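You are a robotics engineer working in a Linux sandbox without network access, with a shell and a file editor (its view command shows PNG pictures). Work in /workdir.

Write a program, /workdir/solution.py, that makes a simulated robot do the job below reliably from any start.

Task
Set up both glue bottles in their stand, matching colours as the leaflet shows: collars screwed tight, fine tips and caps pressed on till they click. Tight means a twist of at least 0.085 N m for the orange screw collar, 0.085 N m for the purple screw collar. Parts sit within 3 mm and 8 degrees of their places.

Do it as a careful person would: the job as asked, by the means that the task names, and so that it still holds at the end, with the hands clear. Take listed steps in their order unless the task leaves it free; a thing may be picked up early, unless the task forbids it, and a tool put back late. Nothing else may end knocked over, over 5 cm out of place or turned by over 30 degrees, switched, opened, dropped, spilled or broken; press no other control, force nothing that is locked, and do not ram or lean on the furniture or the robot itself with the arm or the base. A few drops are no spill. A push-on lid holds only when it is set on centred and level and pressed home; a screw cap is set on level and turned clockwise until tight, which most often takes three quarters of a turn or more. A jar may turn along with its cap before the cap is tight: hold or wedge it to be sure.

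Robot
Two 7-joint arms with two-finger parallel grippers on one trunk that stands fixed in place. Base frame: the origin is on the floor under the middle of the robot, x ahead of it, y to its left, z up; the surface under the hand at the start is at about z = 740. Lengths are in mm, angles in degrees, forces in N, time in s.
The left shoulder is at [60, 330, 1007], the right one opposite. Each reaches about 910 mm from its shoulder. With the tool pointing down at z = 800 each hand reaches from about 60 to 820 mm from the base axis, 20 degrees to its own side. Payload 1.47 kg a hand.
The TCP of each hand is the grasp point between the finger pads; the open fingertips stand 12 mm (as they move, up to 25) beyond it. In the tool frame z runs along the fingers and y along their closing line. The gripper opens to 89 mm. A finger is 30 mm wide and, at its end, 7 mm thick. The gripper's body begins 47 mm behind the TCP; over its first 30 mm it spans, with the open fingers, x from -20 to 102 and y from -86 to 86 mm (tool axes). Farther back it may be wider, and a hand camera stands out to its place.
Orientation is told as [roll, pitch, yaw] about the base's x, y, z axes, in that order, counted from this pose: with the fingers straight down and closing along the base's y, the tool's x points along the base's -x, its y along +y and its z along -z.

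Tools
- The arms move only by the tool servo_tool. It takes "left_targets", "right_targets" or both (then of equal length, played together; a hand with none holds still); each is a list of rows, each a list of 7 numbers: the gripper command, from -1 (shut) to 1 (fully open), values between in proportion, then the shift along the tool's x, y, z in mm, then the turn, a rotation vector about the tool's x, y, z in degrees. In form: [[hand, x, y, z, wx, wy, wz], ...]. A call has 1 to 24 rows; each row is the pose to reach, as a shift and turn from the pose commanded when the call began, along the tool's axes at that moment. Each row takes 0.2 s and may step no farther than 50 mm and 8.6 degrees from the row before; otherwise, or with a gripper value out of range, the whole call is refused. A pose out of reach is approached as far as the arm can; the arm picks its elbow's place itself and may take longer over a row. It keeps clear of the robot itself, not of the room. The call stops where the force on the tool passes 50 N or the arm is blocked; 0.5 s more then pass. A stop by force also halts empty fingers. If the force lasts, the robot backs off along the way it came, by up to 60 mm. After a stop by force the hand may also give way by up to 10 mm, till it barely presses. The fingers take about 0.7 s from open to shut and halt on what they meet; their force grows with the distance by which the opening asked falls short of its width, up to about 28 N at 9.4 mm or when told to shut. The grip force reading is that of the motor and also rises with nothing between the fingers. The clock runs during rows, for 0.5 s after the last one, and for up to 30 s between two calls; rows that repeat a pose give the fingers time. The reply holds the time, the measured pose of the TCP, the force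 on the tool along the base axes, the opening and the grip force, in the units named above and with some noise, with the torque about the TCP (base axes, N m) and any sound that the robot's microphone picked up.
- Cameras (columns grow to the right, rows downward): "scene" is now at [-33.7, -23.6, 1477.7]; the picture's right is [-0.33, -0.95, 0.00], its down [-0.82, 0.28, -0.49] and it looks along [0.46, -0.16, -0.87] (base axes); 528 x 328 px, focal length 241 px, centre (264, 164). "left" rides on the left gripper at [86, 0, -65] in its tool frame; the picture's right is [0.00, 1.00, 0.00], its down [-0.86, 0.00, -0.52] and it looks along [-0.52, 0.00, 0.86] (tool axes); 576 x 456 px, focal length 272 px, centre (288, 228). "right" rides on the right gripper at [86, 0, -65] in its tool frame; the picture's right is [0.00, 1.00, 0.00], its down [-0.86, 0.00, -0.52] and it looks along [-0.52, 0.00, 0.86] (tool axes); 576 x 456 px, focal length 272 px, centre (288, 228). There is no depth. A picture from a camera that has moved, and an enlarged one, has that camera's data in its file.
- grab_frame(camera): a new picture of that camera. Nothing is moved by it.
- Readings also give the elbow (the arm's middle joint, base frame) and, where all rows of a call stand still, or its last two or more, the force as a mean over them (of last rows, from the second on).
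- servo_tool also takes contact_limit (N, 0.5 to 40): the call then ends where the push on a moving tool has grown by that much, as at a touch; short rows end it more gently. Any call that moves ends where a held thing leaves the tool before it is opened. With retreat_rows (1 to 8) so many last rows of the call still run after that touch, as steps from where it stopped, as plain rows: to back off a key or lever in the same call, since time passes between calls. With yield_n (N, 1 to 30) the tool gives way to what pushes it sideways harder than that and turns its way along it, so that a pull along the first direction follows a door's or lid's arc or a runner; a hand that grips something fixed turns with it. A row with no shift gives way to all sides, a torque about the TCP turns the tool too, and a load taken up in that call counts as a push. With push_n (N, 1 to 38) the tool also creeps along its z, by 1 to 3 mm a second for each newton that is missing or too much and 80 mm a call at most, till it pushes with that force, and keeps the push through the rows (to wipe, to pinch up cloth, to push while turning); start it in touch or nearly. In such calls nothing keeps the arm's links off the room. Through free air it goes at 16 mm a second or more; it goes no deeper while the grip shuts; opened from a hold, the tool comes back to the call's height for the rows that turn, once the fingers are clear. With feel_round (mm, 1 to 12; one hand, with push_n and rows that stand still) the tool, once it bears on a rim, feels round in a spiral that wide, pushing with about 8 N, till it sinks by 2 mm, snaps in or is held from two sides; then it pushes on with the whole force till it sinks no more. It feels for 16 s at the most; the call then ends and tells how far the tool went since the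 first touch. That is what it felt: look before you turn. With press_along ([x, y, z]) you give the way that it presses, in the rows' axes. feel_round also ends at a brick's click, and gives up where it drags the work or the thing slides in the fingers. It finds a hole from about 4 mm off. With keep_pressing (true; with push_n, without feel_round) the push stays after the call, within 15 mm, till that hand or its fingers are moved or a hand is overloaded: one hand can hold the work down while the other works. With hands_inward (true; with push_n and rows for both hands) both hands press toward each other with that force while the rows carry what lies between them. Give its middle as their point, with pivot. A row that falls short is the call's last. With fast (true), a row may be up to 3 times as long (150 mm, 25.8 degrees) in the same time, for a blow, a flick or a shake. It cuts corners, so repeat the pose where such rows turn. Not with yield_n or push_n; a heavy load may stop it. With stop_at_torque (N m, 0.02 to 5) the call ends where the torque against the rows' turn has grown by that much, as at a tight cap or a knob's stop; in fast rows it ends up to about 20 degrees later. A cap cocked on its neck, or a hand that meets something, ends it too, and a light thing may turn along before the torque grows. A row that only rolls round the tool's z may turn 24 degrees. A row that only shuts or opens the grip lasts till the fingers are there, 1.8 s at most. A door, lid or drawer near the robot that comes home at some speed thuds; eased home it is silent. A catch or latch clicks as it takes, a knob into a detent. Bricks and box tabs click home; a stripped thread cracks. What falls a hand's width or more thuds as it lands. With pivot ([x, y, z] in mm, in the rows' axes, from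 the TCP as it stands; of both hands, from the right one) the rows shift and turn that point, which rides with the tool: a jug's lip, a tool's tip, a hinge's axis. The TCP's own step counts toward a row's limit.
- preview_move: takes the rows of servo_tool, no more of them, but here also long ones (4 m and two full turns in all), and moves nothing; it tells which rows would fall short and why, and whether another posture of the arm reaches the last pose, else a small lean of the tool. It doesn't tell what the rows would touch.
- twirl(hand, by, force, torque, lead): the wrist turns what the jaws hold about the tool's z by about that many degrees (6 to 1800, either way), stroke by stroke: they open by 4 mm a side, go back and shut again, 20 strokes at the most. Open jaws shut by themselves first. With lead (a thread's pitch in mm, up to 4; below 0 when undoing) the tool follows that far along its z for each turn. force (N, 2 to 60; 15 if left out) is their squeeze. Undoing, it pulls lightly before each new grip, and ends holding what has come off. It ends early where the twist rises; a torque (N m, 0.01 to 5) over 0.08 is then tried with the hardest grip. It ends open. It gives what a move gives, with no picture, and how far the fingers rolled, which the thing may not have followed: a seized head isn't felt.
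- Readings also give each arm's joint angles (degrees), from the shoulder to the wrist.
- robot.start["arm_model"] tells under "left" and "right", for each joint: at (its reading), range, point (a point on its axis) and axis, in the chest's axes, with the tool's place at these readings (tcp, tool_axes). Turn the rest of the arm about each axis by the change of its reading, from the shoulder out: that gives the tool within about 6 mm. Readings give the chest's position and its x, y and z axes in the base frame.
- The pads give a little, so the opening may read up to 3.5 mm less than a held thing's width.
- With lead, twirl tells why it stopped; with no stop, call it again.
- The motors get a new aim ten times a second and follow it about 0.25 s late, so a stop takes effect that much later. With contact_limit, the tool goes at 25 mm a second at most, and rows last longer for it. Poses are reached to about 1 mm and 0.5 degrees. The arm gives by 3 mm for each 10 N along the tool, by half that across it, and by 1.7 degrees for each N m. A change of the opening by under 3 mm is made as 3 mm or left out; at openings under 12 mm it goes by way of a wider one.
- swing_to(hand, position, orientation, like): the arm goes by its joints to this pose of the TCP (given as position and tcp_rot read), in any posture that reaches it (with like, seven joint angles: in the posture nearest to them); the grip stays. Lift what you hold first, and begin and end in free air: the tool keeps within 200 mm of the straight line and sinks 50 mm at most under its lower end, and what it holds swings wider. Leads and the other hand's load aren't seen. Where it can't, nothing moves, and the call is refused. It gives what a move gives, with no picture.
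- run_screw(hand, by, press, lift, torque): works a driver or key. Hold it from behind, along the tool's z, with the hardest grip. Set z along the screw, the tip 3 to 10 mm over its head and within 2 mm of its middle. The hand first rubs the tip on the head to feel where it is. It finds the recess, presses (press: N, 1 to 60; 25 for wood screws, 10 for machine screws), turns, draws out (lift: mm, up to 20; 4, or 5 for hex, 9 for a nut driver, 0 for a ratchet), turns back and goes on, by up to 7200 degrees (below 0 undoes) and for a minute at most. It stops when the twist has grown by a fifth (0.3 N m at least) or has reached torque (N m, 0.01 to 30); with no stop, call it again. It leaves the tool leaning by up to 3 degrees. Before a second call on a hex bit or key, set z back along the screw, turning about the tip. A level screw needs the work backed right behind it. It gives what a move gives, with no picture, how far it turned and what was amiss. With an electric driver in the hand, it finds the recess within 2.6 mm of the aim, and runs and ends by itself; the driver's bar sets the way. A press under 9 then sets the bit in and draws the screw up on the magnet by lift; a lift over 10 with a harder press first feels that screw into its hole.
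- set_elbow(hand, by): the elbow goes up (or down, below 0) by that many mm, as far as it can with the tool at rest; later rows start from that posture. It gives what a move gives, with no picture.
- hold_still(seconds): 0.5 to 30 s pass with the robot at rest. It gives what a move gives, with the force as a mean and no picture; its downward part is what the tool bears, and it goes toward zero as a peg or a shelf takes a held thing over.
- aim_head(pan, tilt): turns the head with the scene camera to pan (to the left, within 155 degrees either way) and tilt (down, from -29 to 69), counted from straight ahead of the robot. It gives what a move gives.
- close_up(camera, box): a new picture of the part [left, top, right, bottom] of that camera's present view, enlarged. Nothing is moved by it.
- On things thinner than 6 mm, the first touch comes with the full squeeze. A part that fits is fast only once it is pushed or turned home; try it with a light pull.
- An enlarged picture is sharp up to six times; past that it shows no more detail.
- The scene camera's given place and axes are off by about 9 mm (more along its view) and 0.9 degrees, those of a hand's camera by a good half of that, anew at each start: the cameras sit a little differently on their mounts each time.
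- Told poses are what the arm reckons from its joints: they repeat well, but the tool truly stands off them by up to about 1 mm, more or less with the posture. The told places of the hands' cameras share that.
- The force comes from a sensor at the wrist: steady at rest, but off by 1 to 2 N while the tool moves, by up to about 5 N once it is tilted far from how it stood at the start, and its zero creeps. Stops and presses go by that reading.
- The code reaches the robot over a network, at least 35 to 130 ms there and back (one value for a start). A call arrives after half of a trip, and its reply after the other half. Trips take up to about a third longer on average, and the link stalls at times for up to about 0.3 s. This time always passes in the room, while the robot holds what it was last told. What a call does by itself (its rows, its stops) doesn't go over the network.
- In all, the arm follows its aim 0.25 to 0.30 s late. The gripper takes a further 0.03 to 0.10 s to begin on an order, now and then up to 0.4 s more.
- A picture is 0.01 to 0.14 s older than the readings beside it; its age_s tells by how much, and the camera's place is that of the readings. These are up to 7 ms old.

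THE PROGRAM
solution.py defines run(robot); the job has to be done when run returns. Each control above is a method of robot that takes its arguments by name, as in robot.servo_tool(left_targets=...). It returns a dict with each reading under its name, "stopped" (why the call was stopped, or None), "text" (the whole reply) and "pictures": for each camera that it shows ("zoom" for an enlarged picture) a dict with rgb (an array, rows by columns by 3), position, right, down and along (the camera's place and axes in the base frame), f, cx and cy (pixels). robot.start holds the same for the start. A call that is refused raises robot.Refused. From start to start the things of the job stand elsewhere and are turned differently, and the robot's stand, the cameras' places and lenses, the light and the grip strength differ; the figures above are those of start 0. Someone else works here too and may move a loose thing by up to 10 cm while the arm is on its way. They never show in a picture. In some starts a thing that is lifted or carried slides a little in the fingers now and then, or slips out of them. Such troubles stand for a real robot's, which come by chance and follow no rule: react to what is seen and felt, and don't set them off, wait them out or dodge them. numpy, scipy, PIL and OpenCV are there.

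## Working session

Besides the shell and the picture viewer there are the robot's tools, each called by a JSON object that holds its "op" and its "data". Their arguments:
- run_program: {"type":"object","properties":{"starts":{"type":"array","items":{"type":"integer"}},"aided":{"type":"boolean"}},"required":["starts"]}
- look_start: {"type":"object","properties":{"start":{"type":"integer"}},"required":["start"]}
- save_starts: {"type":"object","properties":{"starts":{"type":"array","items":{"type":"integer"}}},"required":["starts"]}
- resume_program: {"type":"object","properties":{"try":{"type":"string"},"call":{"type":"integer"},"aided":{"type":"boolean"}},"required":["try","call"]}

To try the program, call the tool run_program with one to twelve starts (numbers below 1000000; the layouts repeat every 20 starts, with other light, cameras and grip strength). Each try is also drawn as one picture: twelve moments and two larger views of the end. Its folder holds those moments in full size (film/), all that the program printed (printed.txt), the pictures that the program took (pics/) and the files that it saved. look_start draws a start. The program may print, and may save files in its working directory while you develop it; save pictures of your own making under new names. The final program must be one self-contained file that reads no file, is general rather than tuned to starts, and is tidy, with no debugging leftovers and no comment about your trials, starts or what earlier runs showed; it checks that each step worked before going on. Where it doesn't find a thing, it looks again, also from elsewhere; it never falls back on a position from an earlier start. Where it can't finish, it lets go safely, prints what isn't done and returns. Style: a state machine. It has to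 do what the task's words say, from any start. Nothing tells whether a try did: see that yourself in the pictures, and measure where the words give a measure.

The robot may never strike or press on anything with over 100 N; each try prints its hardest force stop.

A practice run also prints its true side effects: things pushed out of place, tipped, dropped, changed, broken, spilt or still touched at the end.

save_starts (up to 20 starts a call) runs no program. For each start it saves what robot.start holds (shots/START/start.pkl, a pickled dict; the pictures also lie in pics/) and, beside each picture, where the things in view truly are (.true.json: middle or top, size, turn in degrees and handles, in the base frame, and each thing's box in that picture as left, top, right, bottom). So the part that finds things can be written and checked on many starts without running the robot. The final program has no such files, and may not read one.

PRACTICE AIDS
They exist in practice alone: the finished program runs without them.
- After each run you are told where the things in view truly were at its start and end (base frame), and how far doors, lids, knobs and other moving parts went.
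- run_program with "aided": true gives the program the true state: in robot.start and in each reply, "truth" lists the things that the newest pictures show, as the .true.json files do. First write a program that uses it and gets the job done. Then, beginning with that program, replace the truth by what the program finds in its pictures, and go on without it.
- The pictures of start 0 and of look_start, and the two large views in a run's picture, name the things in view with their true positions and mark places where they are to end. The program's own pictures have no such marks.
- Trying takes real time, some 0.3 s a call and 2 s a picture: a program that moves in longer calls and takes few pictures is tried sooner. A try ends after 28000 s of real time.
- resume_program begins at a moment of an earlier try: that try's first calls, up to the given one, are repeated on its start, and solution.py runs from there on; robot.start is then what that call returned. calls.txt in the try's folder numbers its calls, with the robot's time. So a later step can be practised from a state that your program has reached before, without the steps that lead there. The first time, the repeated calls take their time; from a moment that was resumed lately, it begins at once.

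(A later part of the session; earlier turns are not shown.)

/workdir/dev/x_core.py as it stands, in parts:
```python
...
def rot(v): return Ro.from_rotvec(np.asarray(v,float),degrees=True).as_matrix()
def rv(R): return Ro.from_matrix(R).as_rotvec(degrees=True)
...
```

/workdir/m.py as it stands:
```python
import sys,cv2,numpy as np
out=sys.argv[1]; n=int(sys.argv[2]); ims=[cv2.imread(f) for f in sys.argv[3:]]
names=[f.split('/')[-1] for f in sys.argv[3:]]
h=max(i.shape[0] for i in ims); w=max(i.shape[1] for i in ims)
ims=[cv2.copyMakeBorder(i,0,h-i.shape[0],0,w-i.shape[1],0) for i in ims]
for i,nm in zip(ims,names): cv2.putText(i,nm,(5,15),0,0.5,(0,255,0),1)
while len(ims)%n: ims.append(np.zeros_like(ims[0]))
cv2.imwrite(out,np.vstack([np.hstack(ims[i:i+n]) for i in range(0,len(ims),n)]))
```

{"op": "run_program", "data": {"starts": [0], "aided": true}}

```text
start 0: the program ran to its end; ended at 139 s after 108 calls; force stops 0; side effects: none; picture: runs/004_start0/film.png
truly, at the start (base frame, mm): orange label glue bottle middle [465.0, -248.0, 787.0], turned -125.0 degrees; purple label glue bottle middle [565.0, -231.0, 778.0], turned -159.0 degrees; orange screw collar middle [292.0, -2.0, 761.0], turned -7.0 degrees; orange fine tip middle [418.0, 109.0, 756.0], turned 68.0 degrees; orange tall cap middle [393.0, -405.0, 747.0], turned 104.0 degrees; purple screw collar middle [325.0, -400.0, 752.0], turned -55.0 degrees; purple tall cap middle [252.0, 172.0, 752.0], turned 112.0 degrees; foam sticker f middle [540.0, -573.0, 754.0], turned -90.0 degrees; glue bottle stand middle [430.0, -70.0, 763.0], turned -90.0 degrees; red foam heart middle [537.0, -639.0, 754.0], turned -90.0 degrees; foam sticker p middle [618.0, -573.0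, 754.0], turned -90.0 degrees; glue parts board middle [395.0, -70.0, 749.0], turned -90.0 degrees; foam sticker c middle [618.0, -639.0, 754.0], turned -90.0 degrees; foam sticker o middle [540.0, -705.0, 754.0], turned -90.0 degrees; glue bottle leaflet middle [712.0, -109.0, 873.0], turned -92.0 degrees; foam sticker r middle [696.0, -573.0, 754.0], turned -90.0 degrees
truly, at the end (base frame, mm): orange label glue bottle middle [465.0, -248.0, 787.0], turned -125.0 degrees; purple label glue bottle middle [565.0, -231.0, 778.0], turned -159.0 degrees; orange screw collar middle [292.0, -2.0, 761.0], turned -7.0 degrees; orange fine tip middle [418.0, 109.0, 756.0], turned 68.0 degrees; orange tall cap middle [393.0, -405.0, 747.0], turned 104.0 degrees; purple screw collar middle [325.0, -400.0, 752.0], turned -55.0 degrees; purple fine tip middle [244.0, 38.0, 747.0], turned -116.0 degrees; purple tall cap middle [252.0, 172.0, 752.0], turned 112.0 degrees; foam sticker f middle [540.0, -573.0, 754.0], turned -90.0 degrees; red foam heart middle [537.0, -639.0, 754.0], turned -90.0 degrees; foam sticker o middle [540.0, -705.0, 754.0], turned -90.0 degrees; foam sticker p middle [618.0, -573.0, 754.0], turned -90.0 degrees; foam sticker c middle [618.0, -639.0, 754.0], turned -90.0 degrees; foam sticker n middle [618.0, -705.0, 754.0], turned -90.0 degrees; foam sticker r middle [696.0, -573.0, 754.0], turned -90.0 degrees; glue parts board middle [395.0, -70.0, 749.0], turned -90.0 degrees
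-480.1, 764.0] [0.1, 0.1, -89.9] F [0.3, -0.1, 1.1] T [0.02, 0.08, 0.0] gap 40.0 gf 0.1 q [24.6, -14.2, -65.1, 165.4, -32.7, 24.0, -99.5] stopped in row 7 (right hand): the force on the tool changed by as much as was asked; the commanded pose now lies on the row's line, as far along as the tool got ["stopped in row 7 (right hand): the force on the tool changed by as much as was asked; the commanded pose now lies on the row's line, as far along as the tool got"]
94 gap right t 123.4 [299.3, -479.5, 850.2] [0.2, 0.1, -90.0] F [0.2, -0.1, -0.1] T [0.02, 0.03, 0.0] gap 24.8 gf 0.1 q [12.3, -37.6, -48.1, 161.6, -35.4, 51.3, -95.3] None []
97 touch right t 126.4 [300.0, -480.2, 765.0] [0.0, 0.1, -89.9] F [0.2, -0.1, 0.1] T [0.02, 0.03, -0.01] gap 24.8 gf 0.0 q [24.2, -14.3, -64.5, 165.3, -32.4, 24.5, -99.6] stopped in row 7 (right hand): the force on the tool changed by as much as was asked; the commanded pose now lies on the row's line, as far along as the tool got ["stopped in row 7 (right hand): the force on the tool changed by as much as was asked; the commanded pose now lies on the row's line, as far along as the tool got"]
99 gap right t 128.6 [300.2, -480.3, 850.1] [0.1, 0.1, -90.0] F [-0.1, -0.2, -0.2] T [0.04, 0.0, -0.01] gap 14.0 gf 0.1 q [12.4, -37.1, -48.1, 161.3, -35.0, 51.2, -95.5] None []
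102 touch right t 131.9 [300.0, -480.2, 765.0] [0.0, 0.1, -90.0] F [0.2, 0.1, 0.3] T [-0.02, 0.03, -0.01] gap 14.0 gf 0.1 q [23.8, -14.3, -64.1, 165.4, -32.2, 24.4, -99.8] stopped in row 8 (right hand): the force on the tool changed by as much as was asked; the commanded pose now lies on the row's line, as far along as the tool got ["stopped in row 8 (right hand): the force on the tool changed by as much as was asked; the commanded pose now lies on the row's line, as far along as the tool got"]
104 gap right t 134.1 [299.4, -479.1, 849.6] [0.2, 0.1, -90.0] F [0.2, 0.1, -0.2] T [-0.01, 0.03, -0.02] gap 0.0 gf 22.7 q [12.0, -37.3, -47.7, 161.6, -35.0, 51.0, -95.5] None []
107 touch right t 137.4 [300.5, -480.5, 764.2] [0.2, 0.1, -90.0] F [-0.3, -0.5, 1.3] T [0.02, 0.02, -0.01] gap 0.0 gf 23.1 q [24.0, -13.7, -64.2, 165.4, -31.5, 23.8, -100.2] stopped in row 8 (right hand): the force on the tool changed by as much as was asked; the commanded pose now lies on the row's line, as far along as the tool got ["stopped in row 8 (right hand): the force on the tool changed by as much as was asked; the commanded pose now lies on the row's line, as far along as the tool got"]
```

```bash
cd /workdir; cut -c1-210 runs/004_start0/printed.txt | sed -e 's/F \[.*gap/gap/' | cut -c1-170; ls runs/004_start0; python3 m.py v/a.png 4 $(ls runs/004_start0/pics/*zoom.png | tail -16)
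```

```text
1 0 0 left t 1.4 [450.4, -70.2, 900.8] [0.1, 0.0, 0.0] gap 88.8 gf 0.0 q [33.9, 21.0, 13.4, 101.4, -5.7, 58.3, -130.5] None []
2  left t 2.4 [450.4, -70.0, 900.8] [0.0, 0.0, 0.0] gap 88.8 gf 0.0 q [33.9, 20.9, 13.4, 101.5, -5.6, 58.2, -130.5] None []
4 0 20 left t 3.8 [490.6, -71.0, 856.7] [-0.1, 20.0, -0.1] gap 88.8 gf 0.0 q [23.0, 44.7, 23.2, 73.1, -2.8, 79.8, -137.2] None []
5  left t 4.8 [490.9, -70.3, 856.5] [0.0, 19.9, -0.1] gap 88.8 gf 0.0 q [23.0, 44.6, 23.1, 73.2, -2.9, 79.8, -137.2] None []
7 90 0 left t 7.4 [429.5, -49.2, 901.0] [-0.1, -0.1, 90.1] gap 88.8 gf 0.0 q [61.8, 15.7, -17.4, 109.1, 5.4, 55.9, -47.9] None []
8  left t 8.5 [429.6, -49.4, 901.0] [-0.1, -0.1, 90.0] gap 88.8 gf 0.1 q [61.8, 15.8, -17.4, 109.1, 5.4, 56.0, -48.0] None []
10 90 15 left t 9.8 [429.4, -24.8, 991.3] [-0.2, 15.0, 90.1] gap 88.8 gf 0.1 q [56.8, 0.2, -17.2, 115.9, 14.0, 54.9, -57.5] None []
11  left t 10.8 [429.5, -25.1, 991.3] [-0.2, 15.0, 90.0] gap 88.8 gf 0.1 q [56.8, 0.2, -17.2, 115.8, 14.0, 54.9, -57.5] None []
13 180 0 left t 13.5 [410.1, -70.2, 901.0] [-0.1, 0.3, -179.9] gap 88.8 gf 0.1 q [88.5, 20.5, -44.0, 108.4, 16.4, 57.5, 37.6] None []
14  left t 14.6 [410.0, -70.0, 900.9] [-0.1, 0.3, -180.0] gap 88.8 gf 0.1 q [88.5, 20.5, -43.9, 108.4, 16.4, 57.5, 37.5] None []
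16 180 20 left t 16.1 [368.7, -70.3, 856.2] [-0.3, 19.9, -179.9] gap 88.8 gf 0.1 q [109.6, 16.1, -53.4, 129.1, -8.0, 31.0, 65.1] None []
17  left t 17.2 [368.9, -70.4, 856.3] [-0.3, 19.8, -179.9] gap 88.8 gf 0.0 q [109.5, 16.2, -53.3, 129.0, -8.0, 31.1, 65.0] None []
19 270 0 left t 19.1 [430.4, -91.0, 901.3] [-0.2, 0.2, -89.8] gap 88.8 gf 0.0 q [92.7, 31.4, -53.4, 99.5, 27.9, 63.6, 120.6] None []
20  left t 20.1 [430.2, -90.2, 901.3] [0.0, 0.0, -89.9] gap 88.8 gf 0.1 q [93.0, 31.1, -53.5, 100.1, 27.7, 63.1, 120.6] None []
22  left t 24.1 [350.4, 330.3, 1000.1] [0.1, 0.1, 90.1] gap 88.8 gf 0.0 q [79.9, -73.1, -47.9, 139.1, -46.3, 101.6, -39.7] None []
23 0 0 right t 30.5 [450.3, -69.8, 901.4] [-0.2, -0.1, -0.2] gap 88.8 gf 0.0 q [-34.5, 12.5, 70.9, 122.8, -15.0, 54.0, -134.9] None []
24  right t 31.5 [450.4, -69.9, 901.4] [-0.2, -0.1, -0.3] gap 88.8 gf 0.1 q [-34.5, 12.5, 70.9, 122.8, -15.0, 54.0, -134.8] None []
26 0 20 right t 32.9 [491.0, -69.8, 856.2] [0.3, 20.1, 0.1] gap 88.8 gf 0.2 q [-13.7, 37.9, 50.8, 97.5, -17.5, 74.9, -138.0] None []
27  right t 34.0 [491.1, -70.0, 856.2] [0.3, 19.9, 0.1] gap 88.8 gf 0.0 q [-13.8, 37.8, 50.8, 97.7, -17.6, 74.7, -138.0] None []
29 90 0 right t 36.5 [429.9, -90.4, 901.6] [0.0, 0.1, -90.2] gap 88.8 gf 0.1 q [24.8, -0.9, 8.1, 129.4, 0.2, 51.4, -57.0] None []
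30  right t 37.5 [430.3, -90.5, 901.3] [-0.1, 0.0, -90.0] gap 88.8 gf 0.2 q [24.7, -0.7, 8.2, 129.2, 0.2, 51.5, -57.2] None []
32 90 15 right t 38.6 [429.5, -114.7, 991.2] [0.1, 15.1, -89.7] gap 88.8 gf 0.1 q [37.5, -14.1, -12.7, 129.8, 12.5, 58.0, -71.3] None []
33  right t 39.7 [429.9, -114.7, 991.4] [0.1, 15.1, -89.8] gap 88.8 gf 0.1 q [37.5, -13.9, -12.6, 129.6, 12.5, 58.1, -71.3] None []
35 180 0 right t 42.6 [409.4, -70.1, 900.9] [-0.2, -0.1, 179.9] gap 88.8 gf 0.0 q [33.7, -1.8, 2.9, 130.5, 0.4, 51.2, 36.4] None []
36  right t 43.7 [409.4, -70.2, 901.0] [-0.2, -0.1, 180.0] gap 88.8 gf 0.0 q [33.7, -1.8, 2.8, 130.5, 0.4, 51.2, 36.3] None []
38 180 20 right t 45.0 [368.9, -70.5, 856.7] [-0.1, 20.1, 179.9] gap 88.8 gf 0.1 q [16.5, -10.6, 27.4, 152.6, -22.7, 23.9, 64.0] None []
39  right t 46.1 [368.8, -70.0, 856.5] [-0.2, 20.1, 179.9] gap 88.8 gf 0.1 q [16.6, -10.5, 27.3, 152.6, -22.6, 23.7, 63.8] None []
41 270 0 right t 48.2 [430.3, -49.4, 901.1] [0.0, 0.2, 90.1] gap 88.8 gf 0.1 q [44.4, 3.6, -7.2, 124.1, 0.4, 52.4, 126.8] None []
42  right t 49.2 [430.1, -49.4, 901.1] [0.0, 0.1, 90.1] gap 88.8 gf 0.2 q [44.2, 3.6, -7.1, 124.2, 0.4, 52.4, 126.8] None []
45 tip left t 56.1 [434.0, 154.2, 810.1] [0.2, 25.1, 70.2] gap 88.8 gf 0.0 q [-0.6, 8.2, 16.1, 137.7, 35.0, 42.4, -122.4] None []
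47 tip left t 59.6 [398.9, 115.7, 825.5] [0.1, -0.1, 159.9] gap 88.8 gf 0.1 q [16.0, 1.0, 16.2, 142.0, -0.2, 37.2, 12.3] None []
49 tip left t 62.2 [411.2, 90.6, 825.6] [0.0, 0.0, -109.8] gap 88.8 gf 0.0 q [37.6, 4.8, -3.3, 137.2, 0.5, 38.0, 104.1] None []
51 collar left t 67.2 [308.1, 42.7, 816.1] [-0.1, 25.0, 70.1] gap 88.8 gf 0.1 q [53.1, -3.4, -11.1, 152.0, 48.5, 30.6, -110.1] None []
53 collar left t 70.9 [273.6, 4.7, 830.4] [-0.1, -0.1, 160.0] gap 88.8 gf 0.1 q [53.1, -1.8, 3.7, 144.1, 0.1, 37.8, 36.6] None []
55 collar left t 73.5 [285.4, -20.8, 830.4] [0.2, -0.1, -110.0] gap 88.8 gf 0.2 q [71.6, 2.9, -14.2, 138.8, 1.0, 38.2, 126.6] None []
57 cap left t 77.1 [267.5, 217.1, 806.5] [-0.1, 25.1, 69.8] gap 88.8 gf 0.0 q [35.1, 11.4, -42.1, 149.4, -134.8, -44.4, 23.6] None []
59 cap left t 79.9 [232.6, 179.0, 821.5] [0.2, 0.1, 160.1] gap 88.8 gf 0.1 q [78.8, -47.4, -48.4, 172.4, -43.7, 52.5, 51.7] None []
61 cap left t 81.9 [245.6, 153.1, 822.3] [0.0, -0.1, -109.9] gap 88.8 gf 0.0 q [35.6, -28.6, 9.7, 170.0, 7.7, 38.5, 108.2] None []
64 bottle right t 88.2 [462.8, -247.6, 901.1] [0.1, 0.1, 0.2] gap 88.8 gf 0.0 q [100.3, -47.4, -77.7, 131.5, -49.5, 70.7, -130.8] None []
66 bottle right t 90.3 [465.2, -245.9, 901.2] [-0.2, -0.1, -90.1] gap 88.8 gf 0.0 q [39.5, -6.3, -27.4, 134.5, -3.7, 51.3, -75.3] None []
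68 bottle right t 92.0 [466.4, -246.2, 901.5] [-0.2, 0.0, -135.1] gap 88.8 gf 0.1 q [0.9, -5.6, 10.6, 134.5, 1.5, 51.1, -34.5] None []
70 bottle right t 94.8 [491.7, -274.5, 895.9] [-0.1, 19.8, -45.2] gap 88.8 gf 0.1 q [-32.9, 10.4, 34.9, 117.9, 9.2, 67.4, -137.1] None []
72 cap right t 96.4 [401.3, -451.6, 801.6] [0.3, 24.9, -79.8] gap 88.8 gf 0.1 q [-49.3, 8.8, 19.8, 137.1, 20.5, 52.6, -144.6] None []
74 cap right t 99.4 [372.9, -408.3, 816.4] [-0.1, 0.1, -170.1] gap 88.8 gf 0.0 q [-47.2, -14.2, 35.2, 157.7, 14.7, 34.7, -34.8] None []
76 cap right t 101.6 [389.4, -385.6, 816.9] [0.1, 0.0, 99.9] gap 88.8 gf 0.0 q [-83.4, -35.7, 77.7, 152.0, 49.1, 48.9, 34.4] None []
79 gap right t 105.8 [300.2, -480.1, 849.8] [0.0, 0.1, -89.9] gap 88.8 gf 0.1 q [13.3, -37.6, -48.9, 161.2, -35.7, 51.6, -95.0] None []
82 touch right t 110.2 [300.3, -480.3, 752.1] [-0.1, 0.1, -89.8] gap 88.8 gf 0.0 q [31.8, -9.3, -71.1, 165.6, -27.1, 19.6, -103.4] stopped in row 15 (right hand): the for
84 gap right t 112.4 [299.3, -479.5, 850.0] [0.1, 0.1, -89.9] gap 60.0 gf 0.1 q [12.8, -37.8, -48.6, 161.5, -35.7, 51.6, -95.1] None []
87 touch right t 116.0 [300.0, -480.5, 760.9] [0.0, 0.1, -89.9] gap 60.0 gf 0.6 q [26.4, -13.0, -66.7, 165.4, -31.6, 23.1, -100.2] stopped in row 10 (right hand): the fo
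89 gap right t 118.2 [299.3, -479.4, 850.2] [0.2, 0.1, -89.9] gap 40.0 gf 0.1 q [12.5, -37.9, -48.2, 161.6, -35.6, 51.5, -95.1] None []
92 touch right t 121.2 [300.1, -480.1, 764.0] [0.1, 0.1, -89.9] gap 40.0 gf 0.1 q [24.6, -14.2, -65.1, 165.4, -32.7, 24.0, -99.5] stopped in row 7 (right hand): the force
94 gap right t 123.4 [299.3, -479.5, 850.2] [0.2, 0.1, -90.0] gap 24.8 gf 0.1 q [12.3, -37.6, -48.1, 161.6, -35.4, 51.3, -95.3] None []
97 touch right t 126.4 [300.0, -480.2, 765.0] [0.0, 0.1, -89.9] gap 24.8 gf 0.0 q [24.2, -14.3, -64.5, 165.3, -32.4, 24.5, -99.6] stopped in row 7 (right hand): the forc
99 gap right t 128.6 [300.2, -480.3, 850.1] [0.1, 0.1, -90.0] gap 14.0 gf 0.1 q [12.4, -37.1, -48.1, 161.3, -35.0, 51.2, -95.5] None []
102 touch right t 131.9 [300.0, -480.2, 765.0] [0.0, 0.1, -90.0] gap 14.0 gf 0.1 q [23.8, -14.3, -64.1, 165.4, -32.2, 24.4, -99.8] stopped in row 8 (right hand): the for
104 gap right t 134.1 [299.4, -479.1, 849.6] [0.2, 0.1, -90.0] gap 0.0 gf 22.7 q [12.0, -37.3, -47.7, 161.6, -35.0, 51.0, -95.5] None []
107 touch right t 137.4 [300.5, -480.5, 764.2] [0.2, 0.1, -90.0] gap 0.0 gf 23.1 q [24.0, -13.7, -64.2, 165.4, -31.5, 23.8, -100.2] stopped in row 8 (right hand): the f
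calls.txt
film
film.png
log.pkl
pics
printed.txt
solution.py
```

View /workdir/v/a.png

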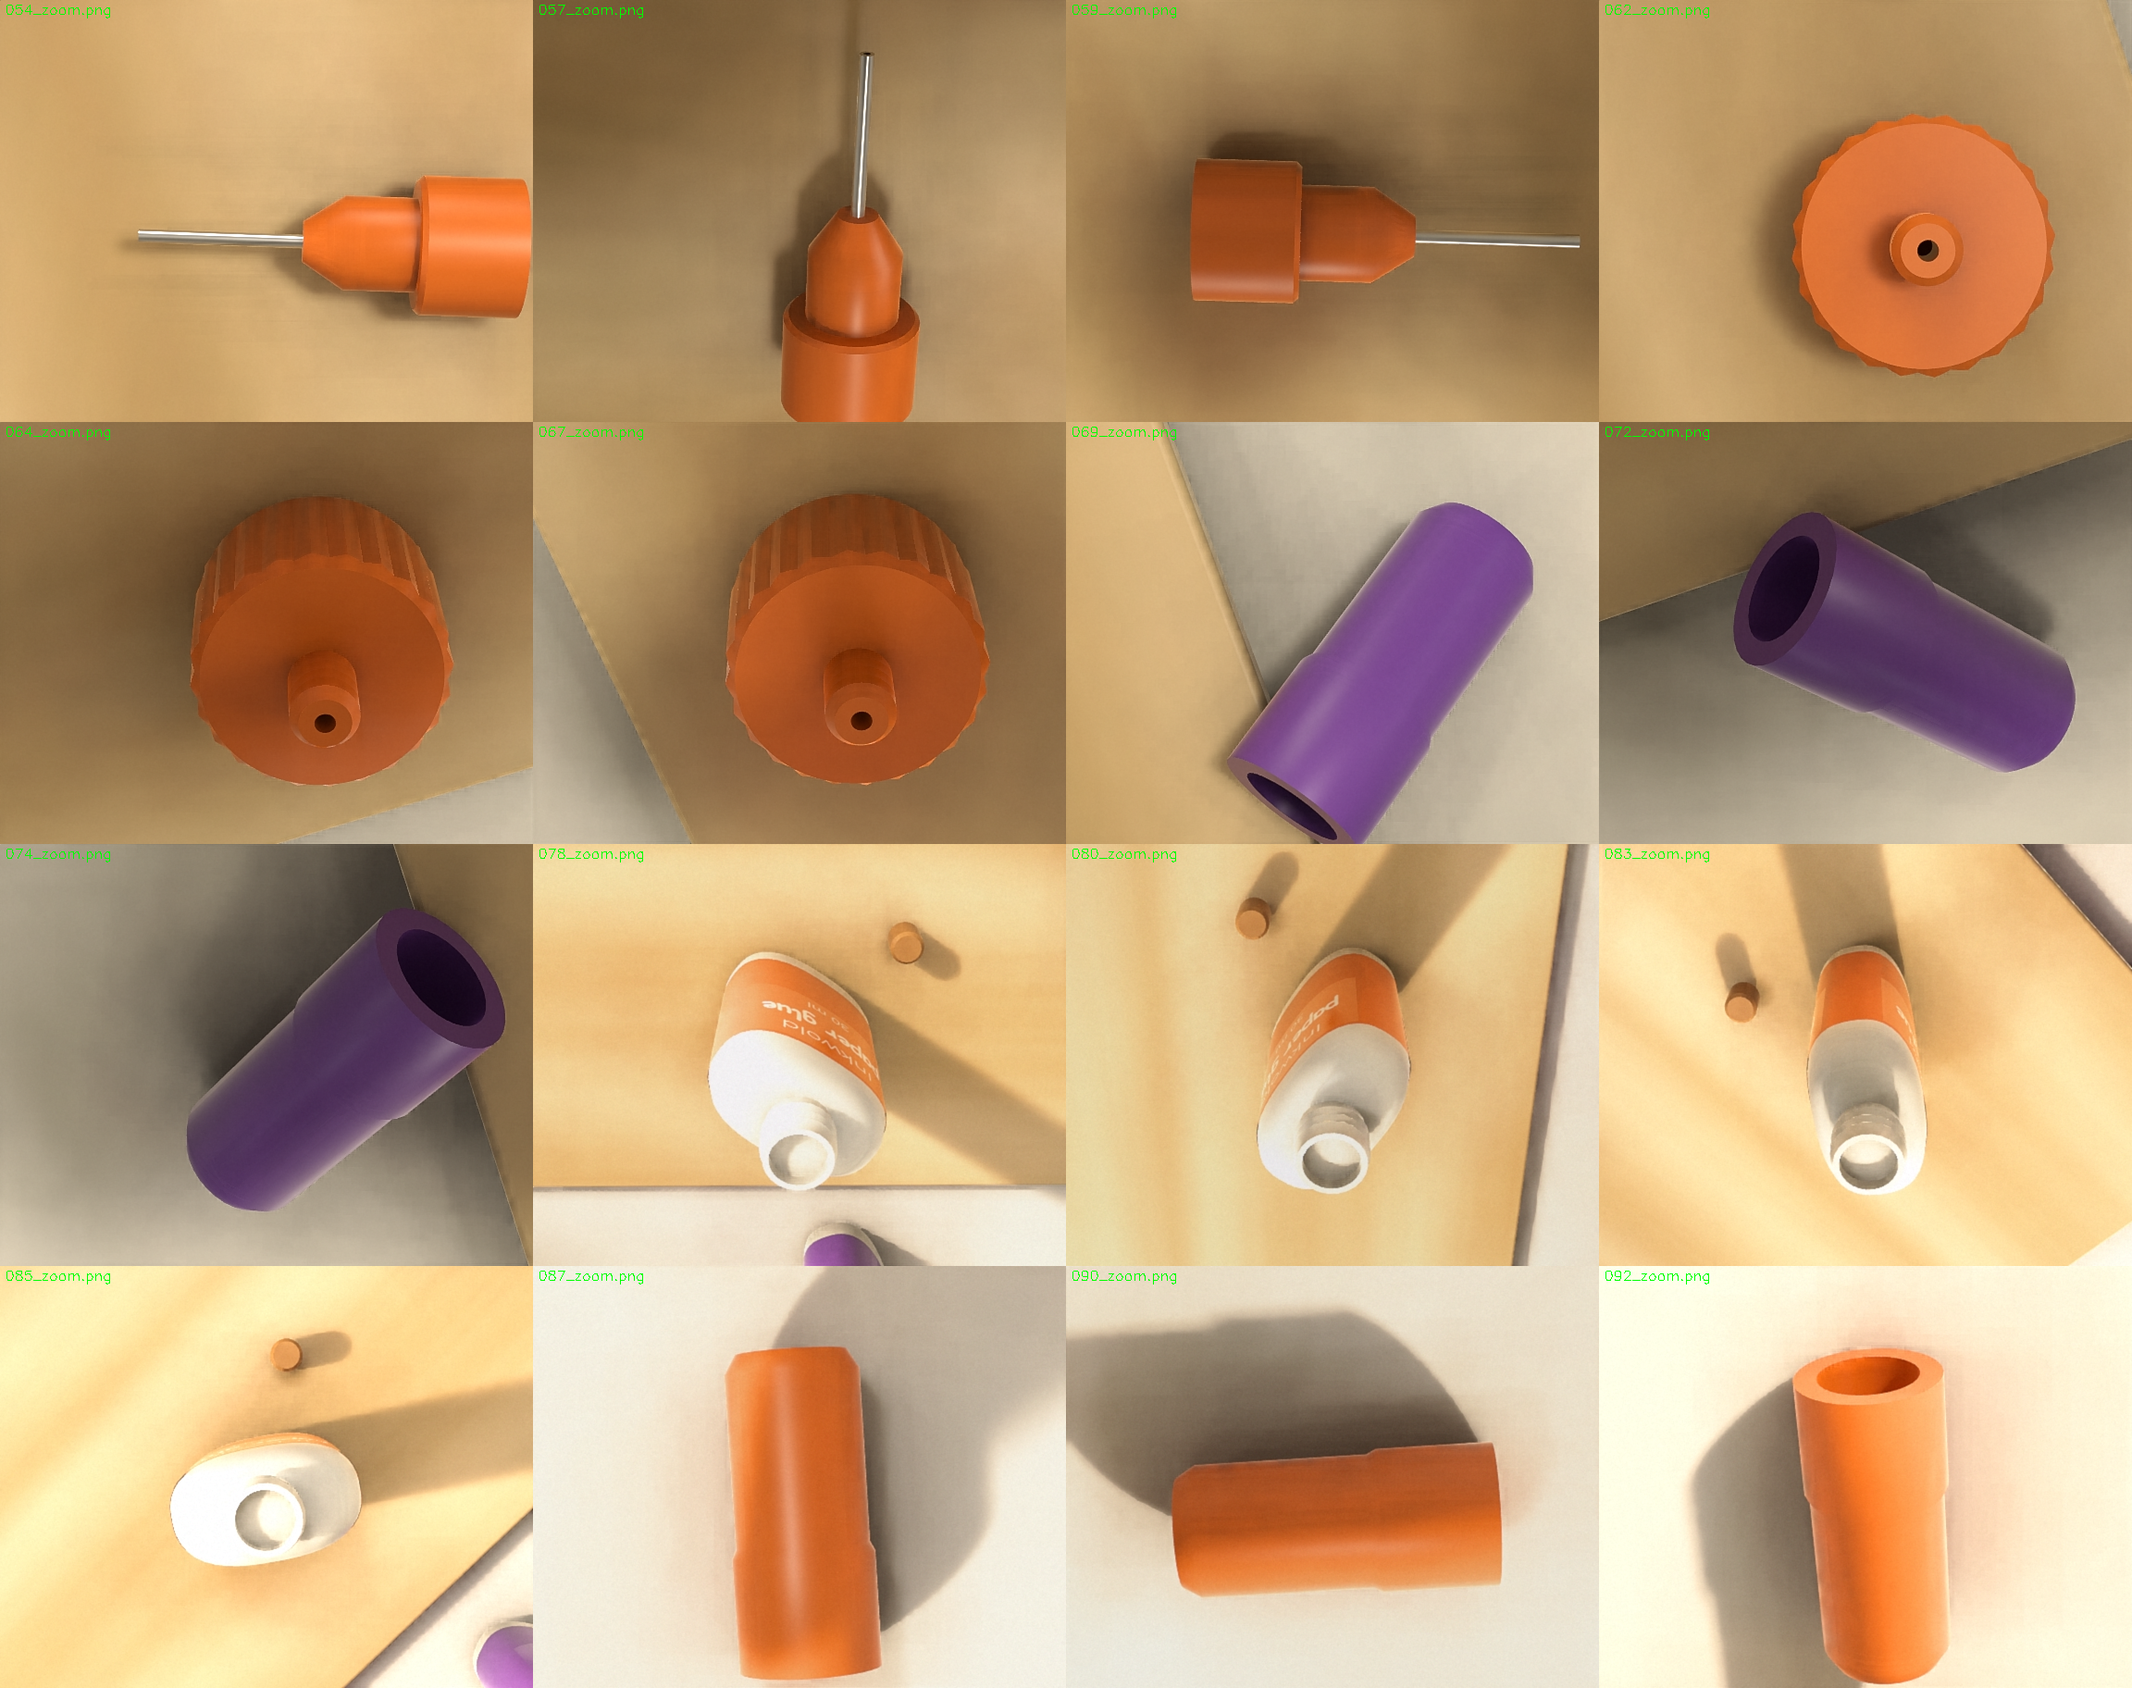

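```bash
cd /workdir; cat > t2.py <<'E'
import sys,pickle; sys.path.insert(0,'dev')
from x_core import *
L=pickle.load(open('runs/004_start0/log.pkl','rb'))
for e in L[:24]:
    p,R=e[e['cam']]; c=e['pic']
    A=np.array([c['right'],c['down'],c['along']]).T
    print(e['n'],e['cam'],e['tag'],R.T@(c['position']-p), rv(R.T@A@np.array([[0,1,0],[-.856,0,-.517],[-.517,0,.856]])), c['f'],c['cx'],c['cy'],c['age_s'])
E
python3 t2.py; python3 m.py v/a.png 3 $(ls runs/004_start0/pics/*zoom.png | head -14 | sed -n '1p;3p;6p;8p;12p;14p') $(ls runs/004_start0/pics/*right.png | tail -6| sed -n '1p;3p;5p'); tail -3 runs/004_start0/calls.txt
```

```text
3 left stand [ 86.3  -1.  -65.6] [-0.08 -0.03  0.02] 635.2 288.0 362.5 0.024
6 left stand [ 86.67  -0.7  -65.51] [-0.01 -0.02 -0.01] 540.9 287.0 342.5 0.033
9 left stand [ 87.29  -0.11 -65.25] [ 0.01 -0.07  0.05] 636.0 288.0 363.8 0.034
12 left stand [ 87.43   0.07 -65.09] [ 0.01 -0.1   0.04] 952.8 288.0 431.4 0.03
15 left stand [ 85.84   0.69 -65.55] [ 0.04 -0.04  0.04] 638.5 286.8 359.6 0.017
18 left stand [ 86.3    0.96 -65.55] [0.03 0.03 0.1 ] 538.5 287.0 343.0 0.02
21 left stand [ 85.5   -0.15 -65.3 ] [-0.03  0.07  0.06] 638.5 289.2 364.3 0.03
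25 right stand [ 86.79  -0.28 -64.85] [-0.01 -0.03  0.01] 638.5 286.8 364.3 0.029
28 right stand [ 86.85  -0.26 -65.13] [-0.1   0.04  0.07] 540.9 289.0 342.5 0.042
31 right stand [ 85.8   -0.31 -64.9 ] [-0.05  0.03  0.09] 638.5 289.2 364.3 0.026
34 right stand [ 86.13  -0.46 -64.7 ] [0.04 0.   0.06] 954.0 288.0 430.0 0.031
37 right stand [ 85.89   0.27 -65.15] [0.07 0.03 0.12] 636.0 288.0 363.8 0.026
40 right stand [ 86.17   0.37 -64.94] [ 0.02 -0.04  0.05] 540.9 287.0 342.5 0.015
43 right stand [ 86.51   0.55 -64.95] [-0.01 -0.03  0.1 ] 638.5 286.8 364.3 0.038
46 left tip [ 87.53  -0.4  -65.12] [-0.06 -0.04  0.08] 1529.2 293.6 365.9 0.035
48 left tip [ 86.62   0.85 -65.15] [ 0.05 -0.06  0.04] 1548.3 290.9 364.8 0.042
50 left tip [ 85.42   0.5  -65.4 ] [-0.01  0.02  0.14] 1548.3 285.1 359.1 0.045
52 left collar [ 87.46  -0.14 -65.03] [-0.11 -0.02  0.06] 1548.3 288.0 364.8 0.027
54 left collar [ 86.69   0.96 -65.55] [0.06 0.   0.11] 1548.3 285.1 359.1 0.021
56 left collar [ 85.24   0.24 -65.45] [-0.03  0.05  0.06] 1548.3 290.9 364.8 0.034
58 left cap [ 87.68  -0.6  -65.27] [-0.07 -0.08  0.06] 1548.3 296.6 364.8 0.044
60 left cap [ 86.52   0.96 -65.35] [ 0.03 -0.07  0.09] 1529.2 290.8 365.9 0.031
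62 left cap [ 85.16  -0.35 -64.85] [ 0.05 -0.02 -0.02] 1549.1 290.9 367.7 0.013
65 right bottle [ 86.52  -0.29 -64.85] [-0.08 -0.05  0.11] 909.6 291.3 305.0 0.02
106 135.2 s servo_tool
107 137.4 s servo_tool
108 138.6 s servo_tool
```

View /workdir/v/a.png

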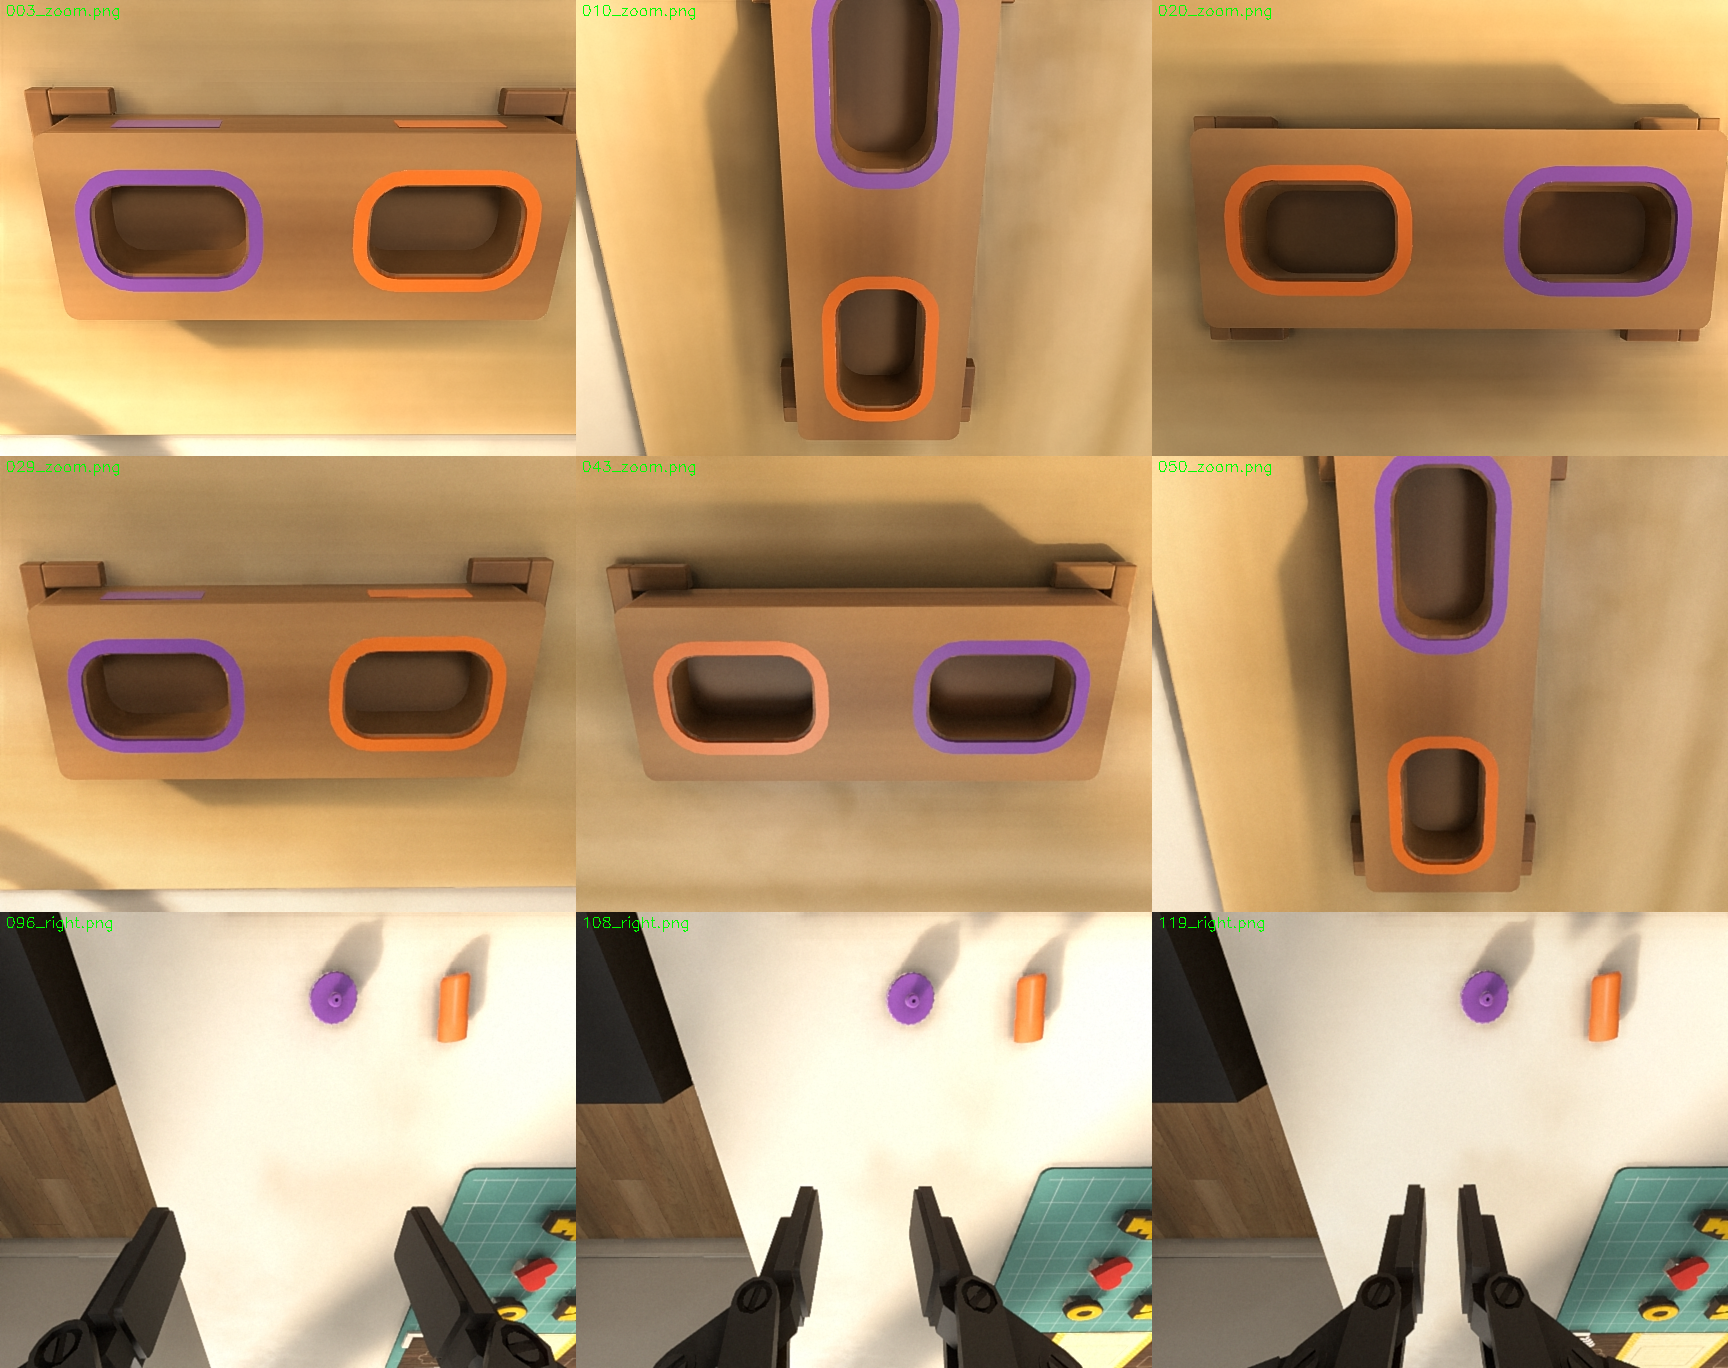

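```bash
cd /workdir; cat > dev/x_cal.py <<'E'
import sys,pickle; sys.path.insert(0,'dev')
from x_core import *
from scipy.optimize import least_squares
M0=np.array([[0,1,0],[-.8558,0,-.5173],[-.5173,0,.8558]]).T
def rrect(a,b,r,n=64):
    t=(np.arange(n)+.5)/n*2*np.pi
    pts=[];nr=[]
    for sx,sy,a0 in [(1,1,0),(-1,1,90),(-1,-1,180),(1,-1,270)]:
        for t in np.radians(a0+np.linspace(10,80,6)):
            pts.append([sx*(a-r)+r*np.cos(t),sy*(b-r)+r*np.sin(t)]); nr.append([np.cos(t),np.sin(t)])
    for s in(1,-1):
        for t in np.linspace(-1,1,5): pts.append([t*(a-r),s*b]); nr.append([0,s])
        for t in np.linspace(-1,1,10): pts.append([s*a,t*(b-r)]); nr.append([s,0])
    return np.array(pts),np.array(nr,float)
def cam(e,m,src):
    c=e['pic']; A=np.array([c['right'],c['down'],c['along']]).T
    R=A@M0.T
    pos=c['position'] if src==0 else e[e['cam']][0]+R@[86.3,0,-65.2]
    return pos+R@m[:3], R@rot(m[3:6])@M0
def proj(e,C,P,k=(0,0)):
    c=e['pic']; v=(P-C[0])@C[1]; x=v[:,:2]/v[:,2:]
    x=x*(1+k[0]+k[1]*(x**2).sum(1,keepdims=True))
    return c['f']*x+[c['cx'],c['cy']]
def search(img,uv,n,L,signed):
    t=np.arange(-L,L+1.)
    tg=n[:,::-1]*[1,-1]
    prof=0
    for o in(-1.5,0,1.5):
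        q=(uv+o*tg)[:,None]+t[None,:,None]*n[:,None]-.5
        prof=prof+cv2.remap(img,q[...,0].astype('f4'),q[...,1].astype('f4'),cv2.INTER_LINEAR,borderMode=cv2.BORDER_REPLICATE)
    g=(prof[:,:-2]-prof[:,2:])/6
    if not signed: g=np.linalg.norm(g,axis=2)
    i=np.clip(g.argmax(1),1,g.shape[1]-2); r=np.arange(len(i))
    a,b,c=g[r,i-1],g[r,i],g[r,i+1]
    d=t[1:-1][i]+np.clip(.5*(a-c)/np.minimum(a-2*b+c,-1e-9),-1,1)
    ok=(uv[:,0]>4)&(uv[:,0]<572)&(uv[:,1]>4)&(uv[:,1]<452)
    return d,b,ok
def tint(rgb,col):
    x=cv2.GaussianBlur(rgb.astype('f4'),(0,0),1)+12
    return np.log(x[...,0 if col=='orange' else 2]/x[...,1])
if __name__=='__main__':
  L=[e for e in pickle.load(open('runs/004_start0/log.pkl','rb')) if e['tag']=='stand']
  for h in['left','right']:
   for src in (0,1):
    E=[e for e in L if e['cam']==h]
    x=np.r_[np.zeros(6),430,-70,777,0, 35,18,26.5,14, 0,0]
    def model(x):
        p,n=rrect(x[11],x[12],x[13]); R=rot([0,0,x[9]])
        f=lambda p,s:np.c_[p+[0,s*x[10]],np.zeros(len(p))]@R.T+x[6:9]
        return [(f(p,s),f(p+n*.1,s),f(p+n[:,::-1]*[1,-1]*.1,s)) for s in(1,-1)]
    for it,Lr in enumerate([30,25,20,12,8,5,4,3,3]):
        obs=[]
        for e in E:
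            C=cam(e,x,src)
            for k,(P,Pn,Pt) in enumerate(model(x)):
                uv=proj(e,C,P,x[14:]); tg=proj(e,C,Pt,x[14:])-uv; n=tg[:,::-1]*[1,-1]; n/=np.linalg.norm(n,axis=1)[:,None]
                n*=np.sign(((proj(e,C,Pn,x[14:])-uv)*n).sum(1))[:,None]
                if it<6: d,b,ok=search(tint(e['pic']['rgb'],['orange','purple'][k]),uv,n,Lr,True)
                else: d,b,ok=search(e['pic']['rgb'].astype('f4'),uv,n,Lr,False)
                obs.append((e,k,uv+d[:,None]*n,n,ok))
        free=np.arange(9) if it<3 else np.arange(14) if it<7 else np.arange(16)
        def res(y):
            z=x.copy(); z[free]=y; m=model(z)
            return np.concatenate([(((proj(e,cam(e,z,src),m[k][0],z[14:])-q)*n).sum(1))[ok] for e,k,q,n,ok in obs])
        s=least_squares(res,x[free],loss='soft_l1',f_scale=Lr/6,x_scale='jac'); x[free]=s.x
    print(h,src,np.round(x[:14],2),x[14:]*100,'med',np.median(abs(s.fun)),'rms',s.fun.std())
E
python3 dev/x_cal.py
```

```text
left 0 [ -3.6   -6.33  11.3   -0.25   0.19  -0.06 430.07 -70.28 777.98  -0.08  40.35  18.49  27.09  14.49] [-1.13 -0.38] med 0.23178056701420763 rms 0.42999817925803047
left 1 [ -3.85  -6.29  11.57  -0.17   0.43  -0.19 430.2  -69.55 776.76   0.05  39.9   18.3   26.79  14.33] [0.23 0.42] med 0.16571200653781826 rms 0.29265375917157715
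right 0 [  2.52  -1.63  -0.36  -0.21   0.55  -0.15 429.2  -71.21 778.25   0.28  39.67  18.19  26.65  14.25] [0.59 0.34] med 0.21813216905635172 rms 0.4260577811507165
right 1 [  2.71  -1.43  -0.19  -0.03   0.46  -0.42 429.61 -71.01 777.73   0.58  40.16  18.41  26.98  14.41] [-0.29 -0.27] med 0.18032775065621265 rms 0.3597562724104554
```

```bash
cd /workdir; cat > dev/x_geo.py <<'E'
import sys,pickle; sys.path.insert(0,'dev')
from x_cal import *
MOUNT={'left':np.array([-3.85,-6.29,11.57,-.17,.43,-.19]),'right':np.array([2.71,-1.43,-.19,-.03,.46,-.2])}
TH=np.arange(48)/48*2*np.pi
def lathe(prof): return np.concatenate([np.c_[r*np.cos(TH),r*np.sin(TH),np.full(48,z)] for z,r in prof])
def frame(a):
    a=a/np.linalg.norm(a); x=np.cross([.3,.5,.81],a); x/=np.linalg.norm(x); return np.c_[x,np.cross(a,x),a]
def outline(e,C,pieces,p,R,sp=6):
    H=[]
    for k,pc in enumerate(pieces):
        uv=proj(e,C,pc@R.T+p); i=cv2.convexHull(uv.astype('f4'),returnPoints=False)[:,0]; H.append((i,uv[i]))
    out=[]
    for k,(i,uv) in enumerate(H):
        d=np.roll(uv,-1,0)-uv; l=np.linalg.norm(d,axis=1); cs=np.r_[0,np.cumsum(l)]
        s=np.arange(sp/2,cs[-1],sp); j=np.searchsorted(cs,s)-1; w=(s-cs[j])/l[j]
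        q=uv[j]+w[:,None]*d[j]; n=d[j][:,::-1]*[1,-1]/l[j][:,None]; ok=np.ones(len(q),bool)
        for m,(_,o) in enumerate(H):
            if m!=k: ok&=np.array([cv2.pointPolygonTest(o.astype('f4'),tuple(map(float,t)),True)<-2 for t in q+2*n*0])
        out.append((k,i[j][ok],i[(j+1)%len(i)][ok],w[ok],q[ok],n[ok]))
    return out
def fit(E,build,dims,p,a,col,name):
    x=np.r_[p,0,0,dims]; R0_=frame(np.array(a,float))
    for it,Lr in enumerate([40,30,20,12,8,6,5,4,4,3,3,3]):
        obs=[]
        for e in E:
            C=cam(e,MOUNT[e['cam']],1)
            for k,i,j,w,q,n in outline(e,C,build(x[5:]),x[:3],R0_@rot([x[3],x[4],0])):
                if len(q)==0: continue
                if it<7: d,b,ok=search(tint(e['pic']['rgb'],col),q,n,Lr,True)
                else: d,b,ok=search(e['pic']['rgb'].astype('f4'),q,n,Lr,False)
                obs.append((e,C,k,i,j,w,q+d[:,None]*n,n,ok))
        free=np.arange(5) if it<4 else np.arange(len(x))
        def res(y):
            z=x.copy(); z[free]=y; pcs=build(z[5:]); R=R0_@rot([z[3],z[4],0])
            return np.concatenate([(((proj(e,C,(pcs[k][i]*(1-w[:,None])+pcs[k][j]*w[:,None])@R.T+z[:3])-q)*n).sum(1))[ok] for e,C,k,i,j,w,q,n,ok in obs]+[(z[5:]-dims)*.3])
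        s=least_squares(res,x[free],loss='soft_l1',f_scale=Lr/6,x_scale='jac'); x[free]=s.x
    print(name,x[:3],(R0_@rot([x[3],x[4],0]))[:,2],x[5:],'med',np.median(abs(s.fun)))
    ims=[]
    for e in E:
        im=e['pic']['rgb'][...,::-1].copy()
        for o in outline(e,cam(e,MOUNT[e['cam']],1),build(x[5:]),x[:3],R0_@rot([x[3],x[4],0])):
            for q in o[4]: cv2.circle(im,tuple(int(t) for t in q),1,(0,255,0),-1)
        ims.append(im)
    return np.hstack(ims)
if __name__=='__main__':
    L=pickle.load(open('runs/004_start0/log.pkl','rb'))
    S=lambda t,h:[e for e in L if e['tag']==t and e['cam']==h]
    tip=lambda d:[lathe([(0,d[0]),(d[1]-.5,d[0]),(d[1],d[0]-.5)]),lathe([(5,d[2]),(d[3],d[2]),(d[4],d[5])])]
    cap=lambda d:[lathe([(0,d[0]),(d[1],d[0]),(d[1]+d[6],d[2])]),lathe([(5,d[2]),(d[3],d[2]),(d[4],d[5])])]
    col=lambda d:[lathe([(0,d[0]),(d[1],d[0]),(d[1]+1,d[0]-1)]),lathe([(5,3.3),(23,3.3),(24,2.5)])]
    a=np.array([np.cos(np.radians(-22)),np.sin(np.radians(-22)),0])
    A=fit(S('tip','left'),tip,[7,10,4.7,17,21,2],np.array([418,109,756])-18.5*a,a,'orange','tip')
    a=np.array([np.cos(np.radians(104)),np.sin(np.radians(104)),0])
    B=fit(S('cap','right'),cap,[7.5,12,7,31,33,5.8,1],np.array([393,-405,747])-16.5*a,a,'orange','cap')
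    C=fit(S('collar','left'),col,[12.4,14],np.array([292,-2,749.]),[0,0,1],'orange','collar')
    cv2.imwrite('v/a.png',cv2.resize(np.vstack([A,B,C]),None,fx=.7,fy=.7))
E
python3 dev/x_geo.py
```

```text
tip [400.62 116.18 755.61] [ 0.93 -0.37 -0.01] [ 6.77 10.07  4.64 16.89 20.98  2.04] med 0.5574974717281742
cap [ 396.55 -420.62  748.61] [-0.25  0.97 -0.02] [ 7.52 11.94  6.98 31.5  32.96  6.04  2.46] med 0.9662403589758541
collar [292.08  -1.53 749.21] [ 0.01 -0.01  1.  ] [12.37 14.09] med 0.9042178662645532
```

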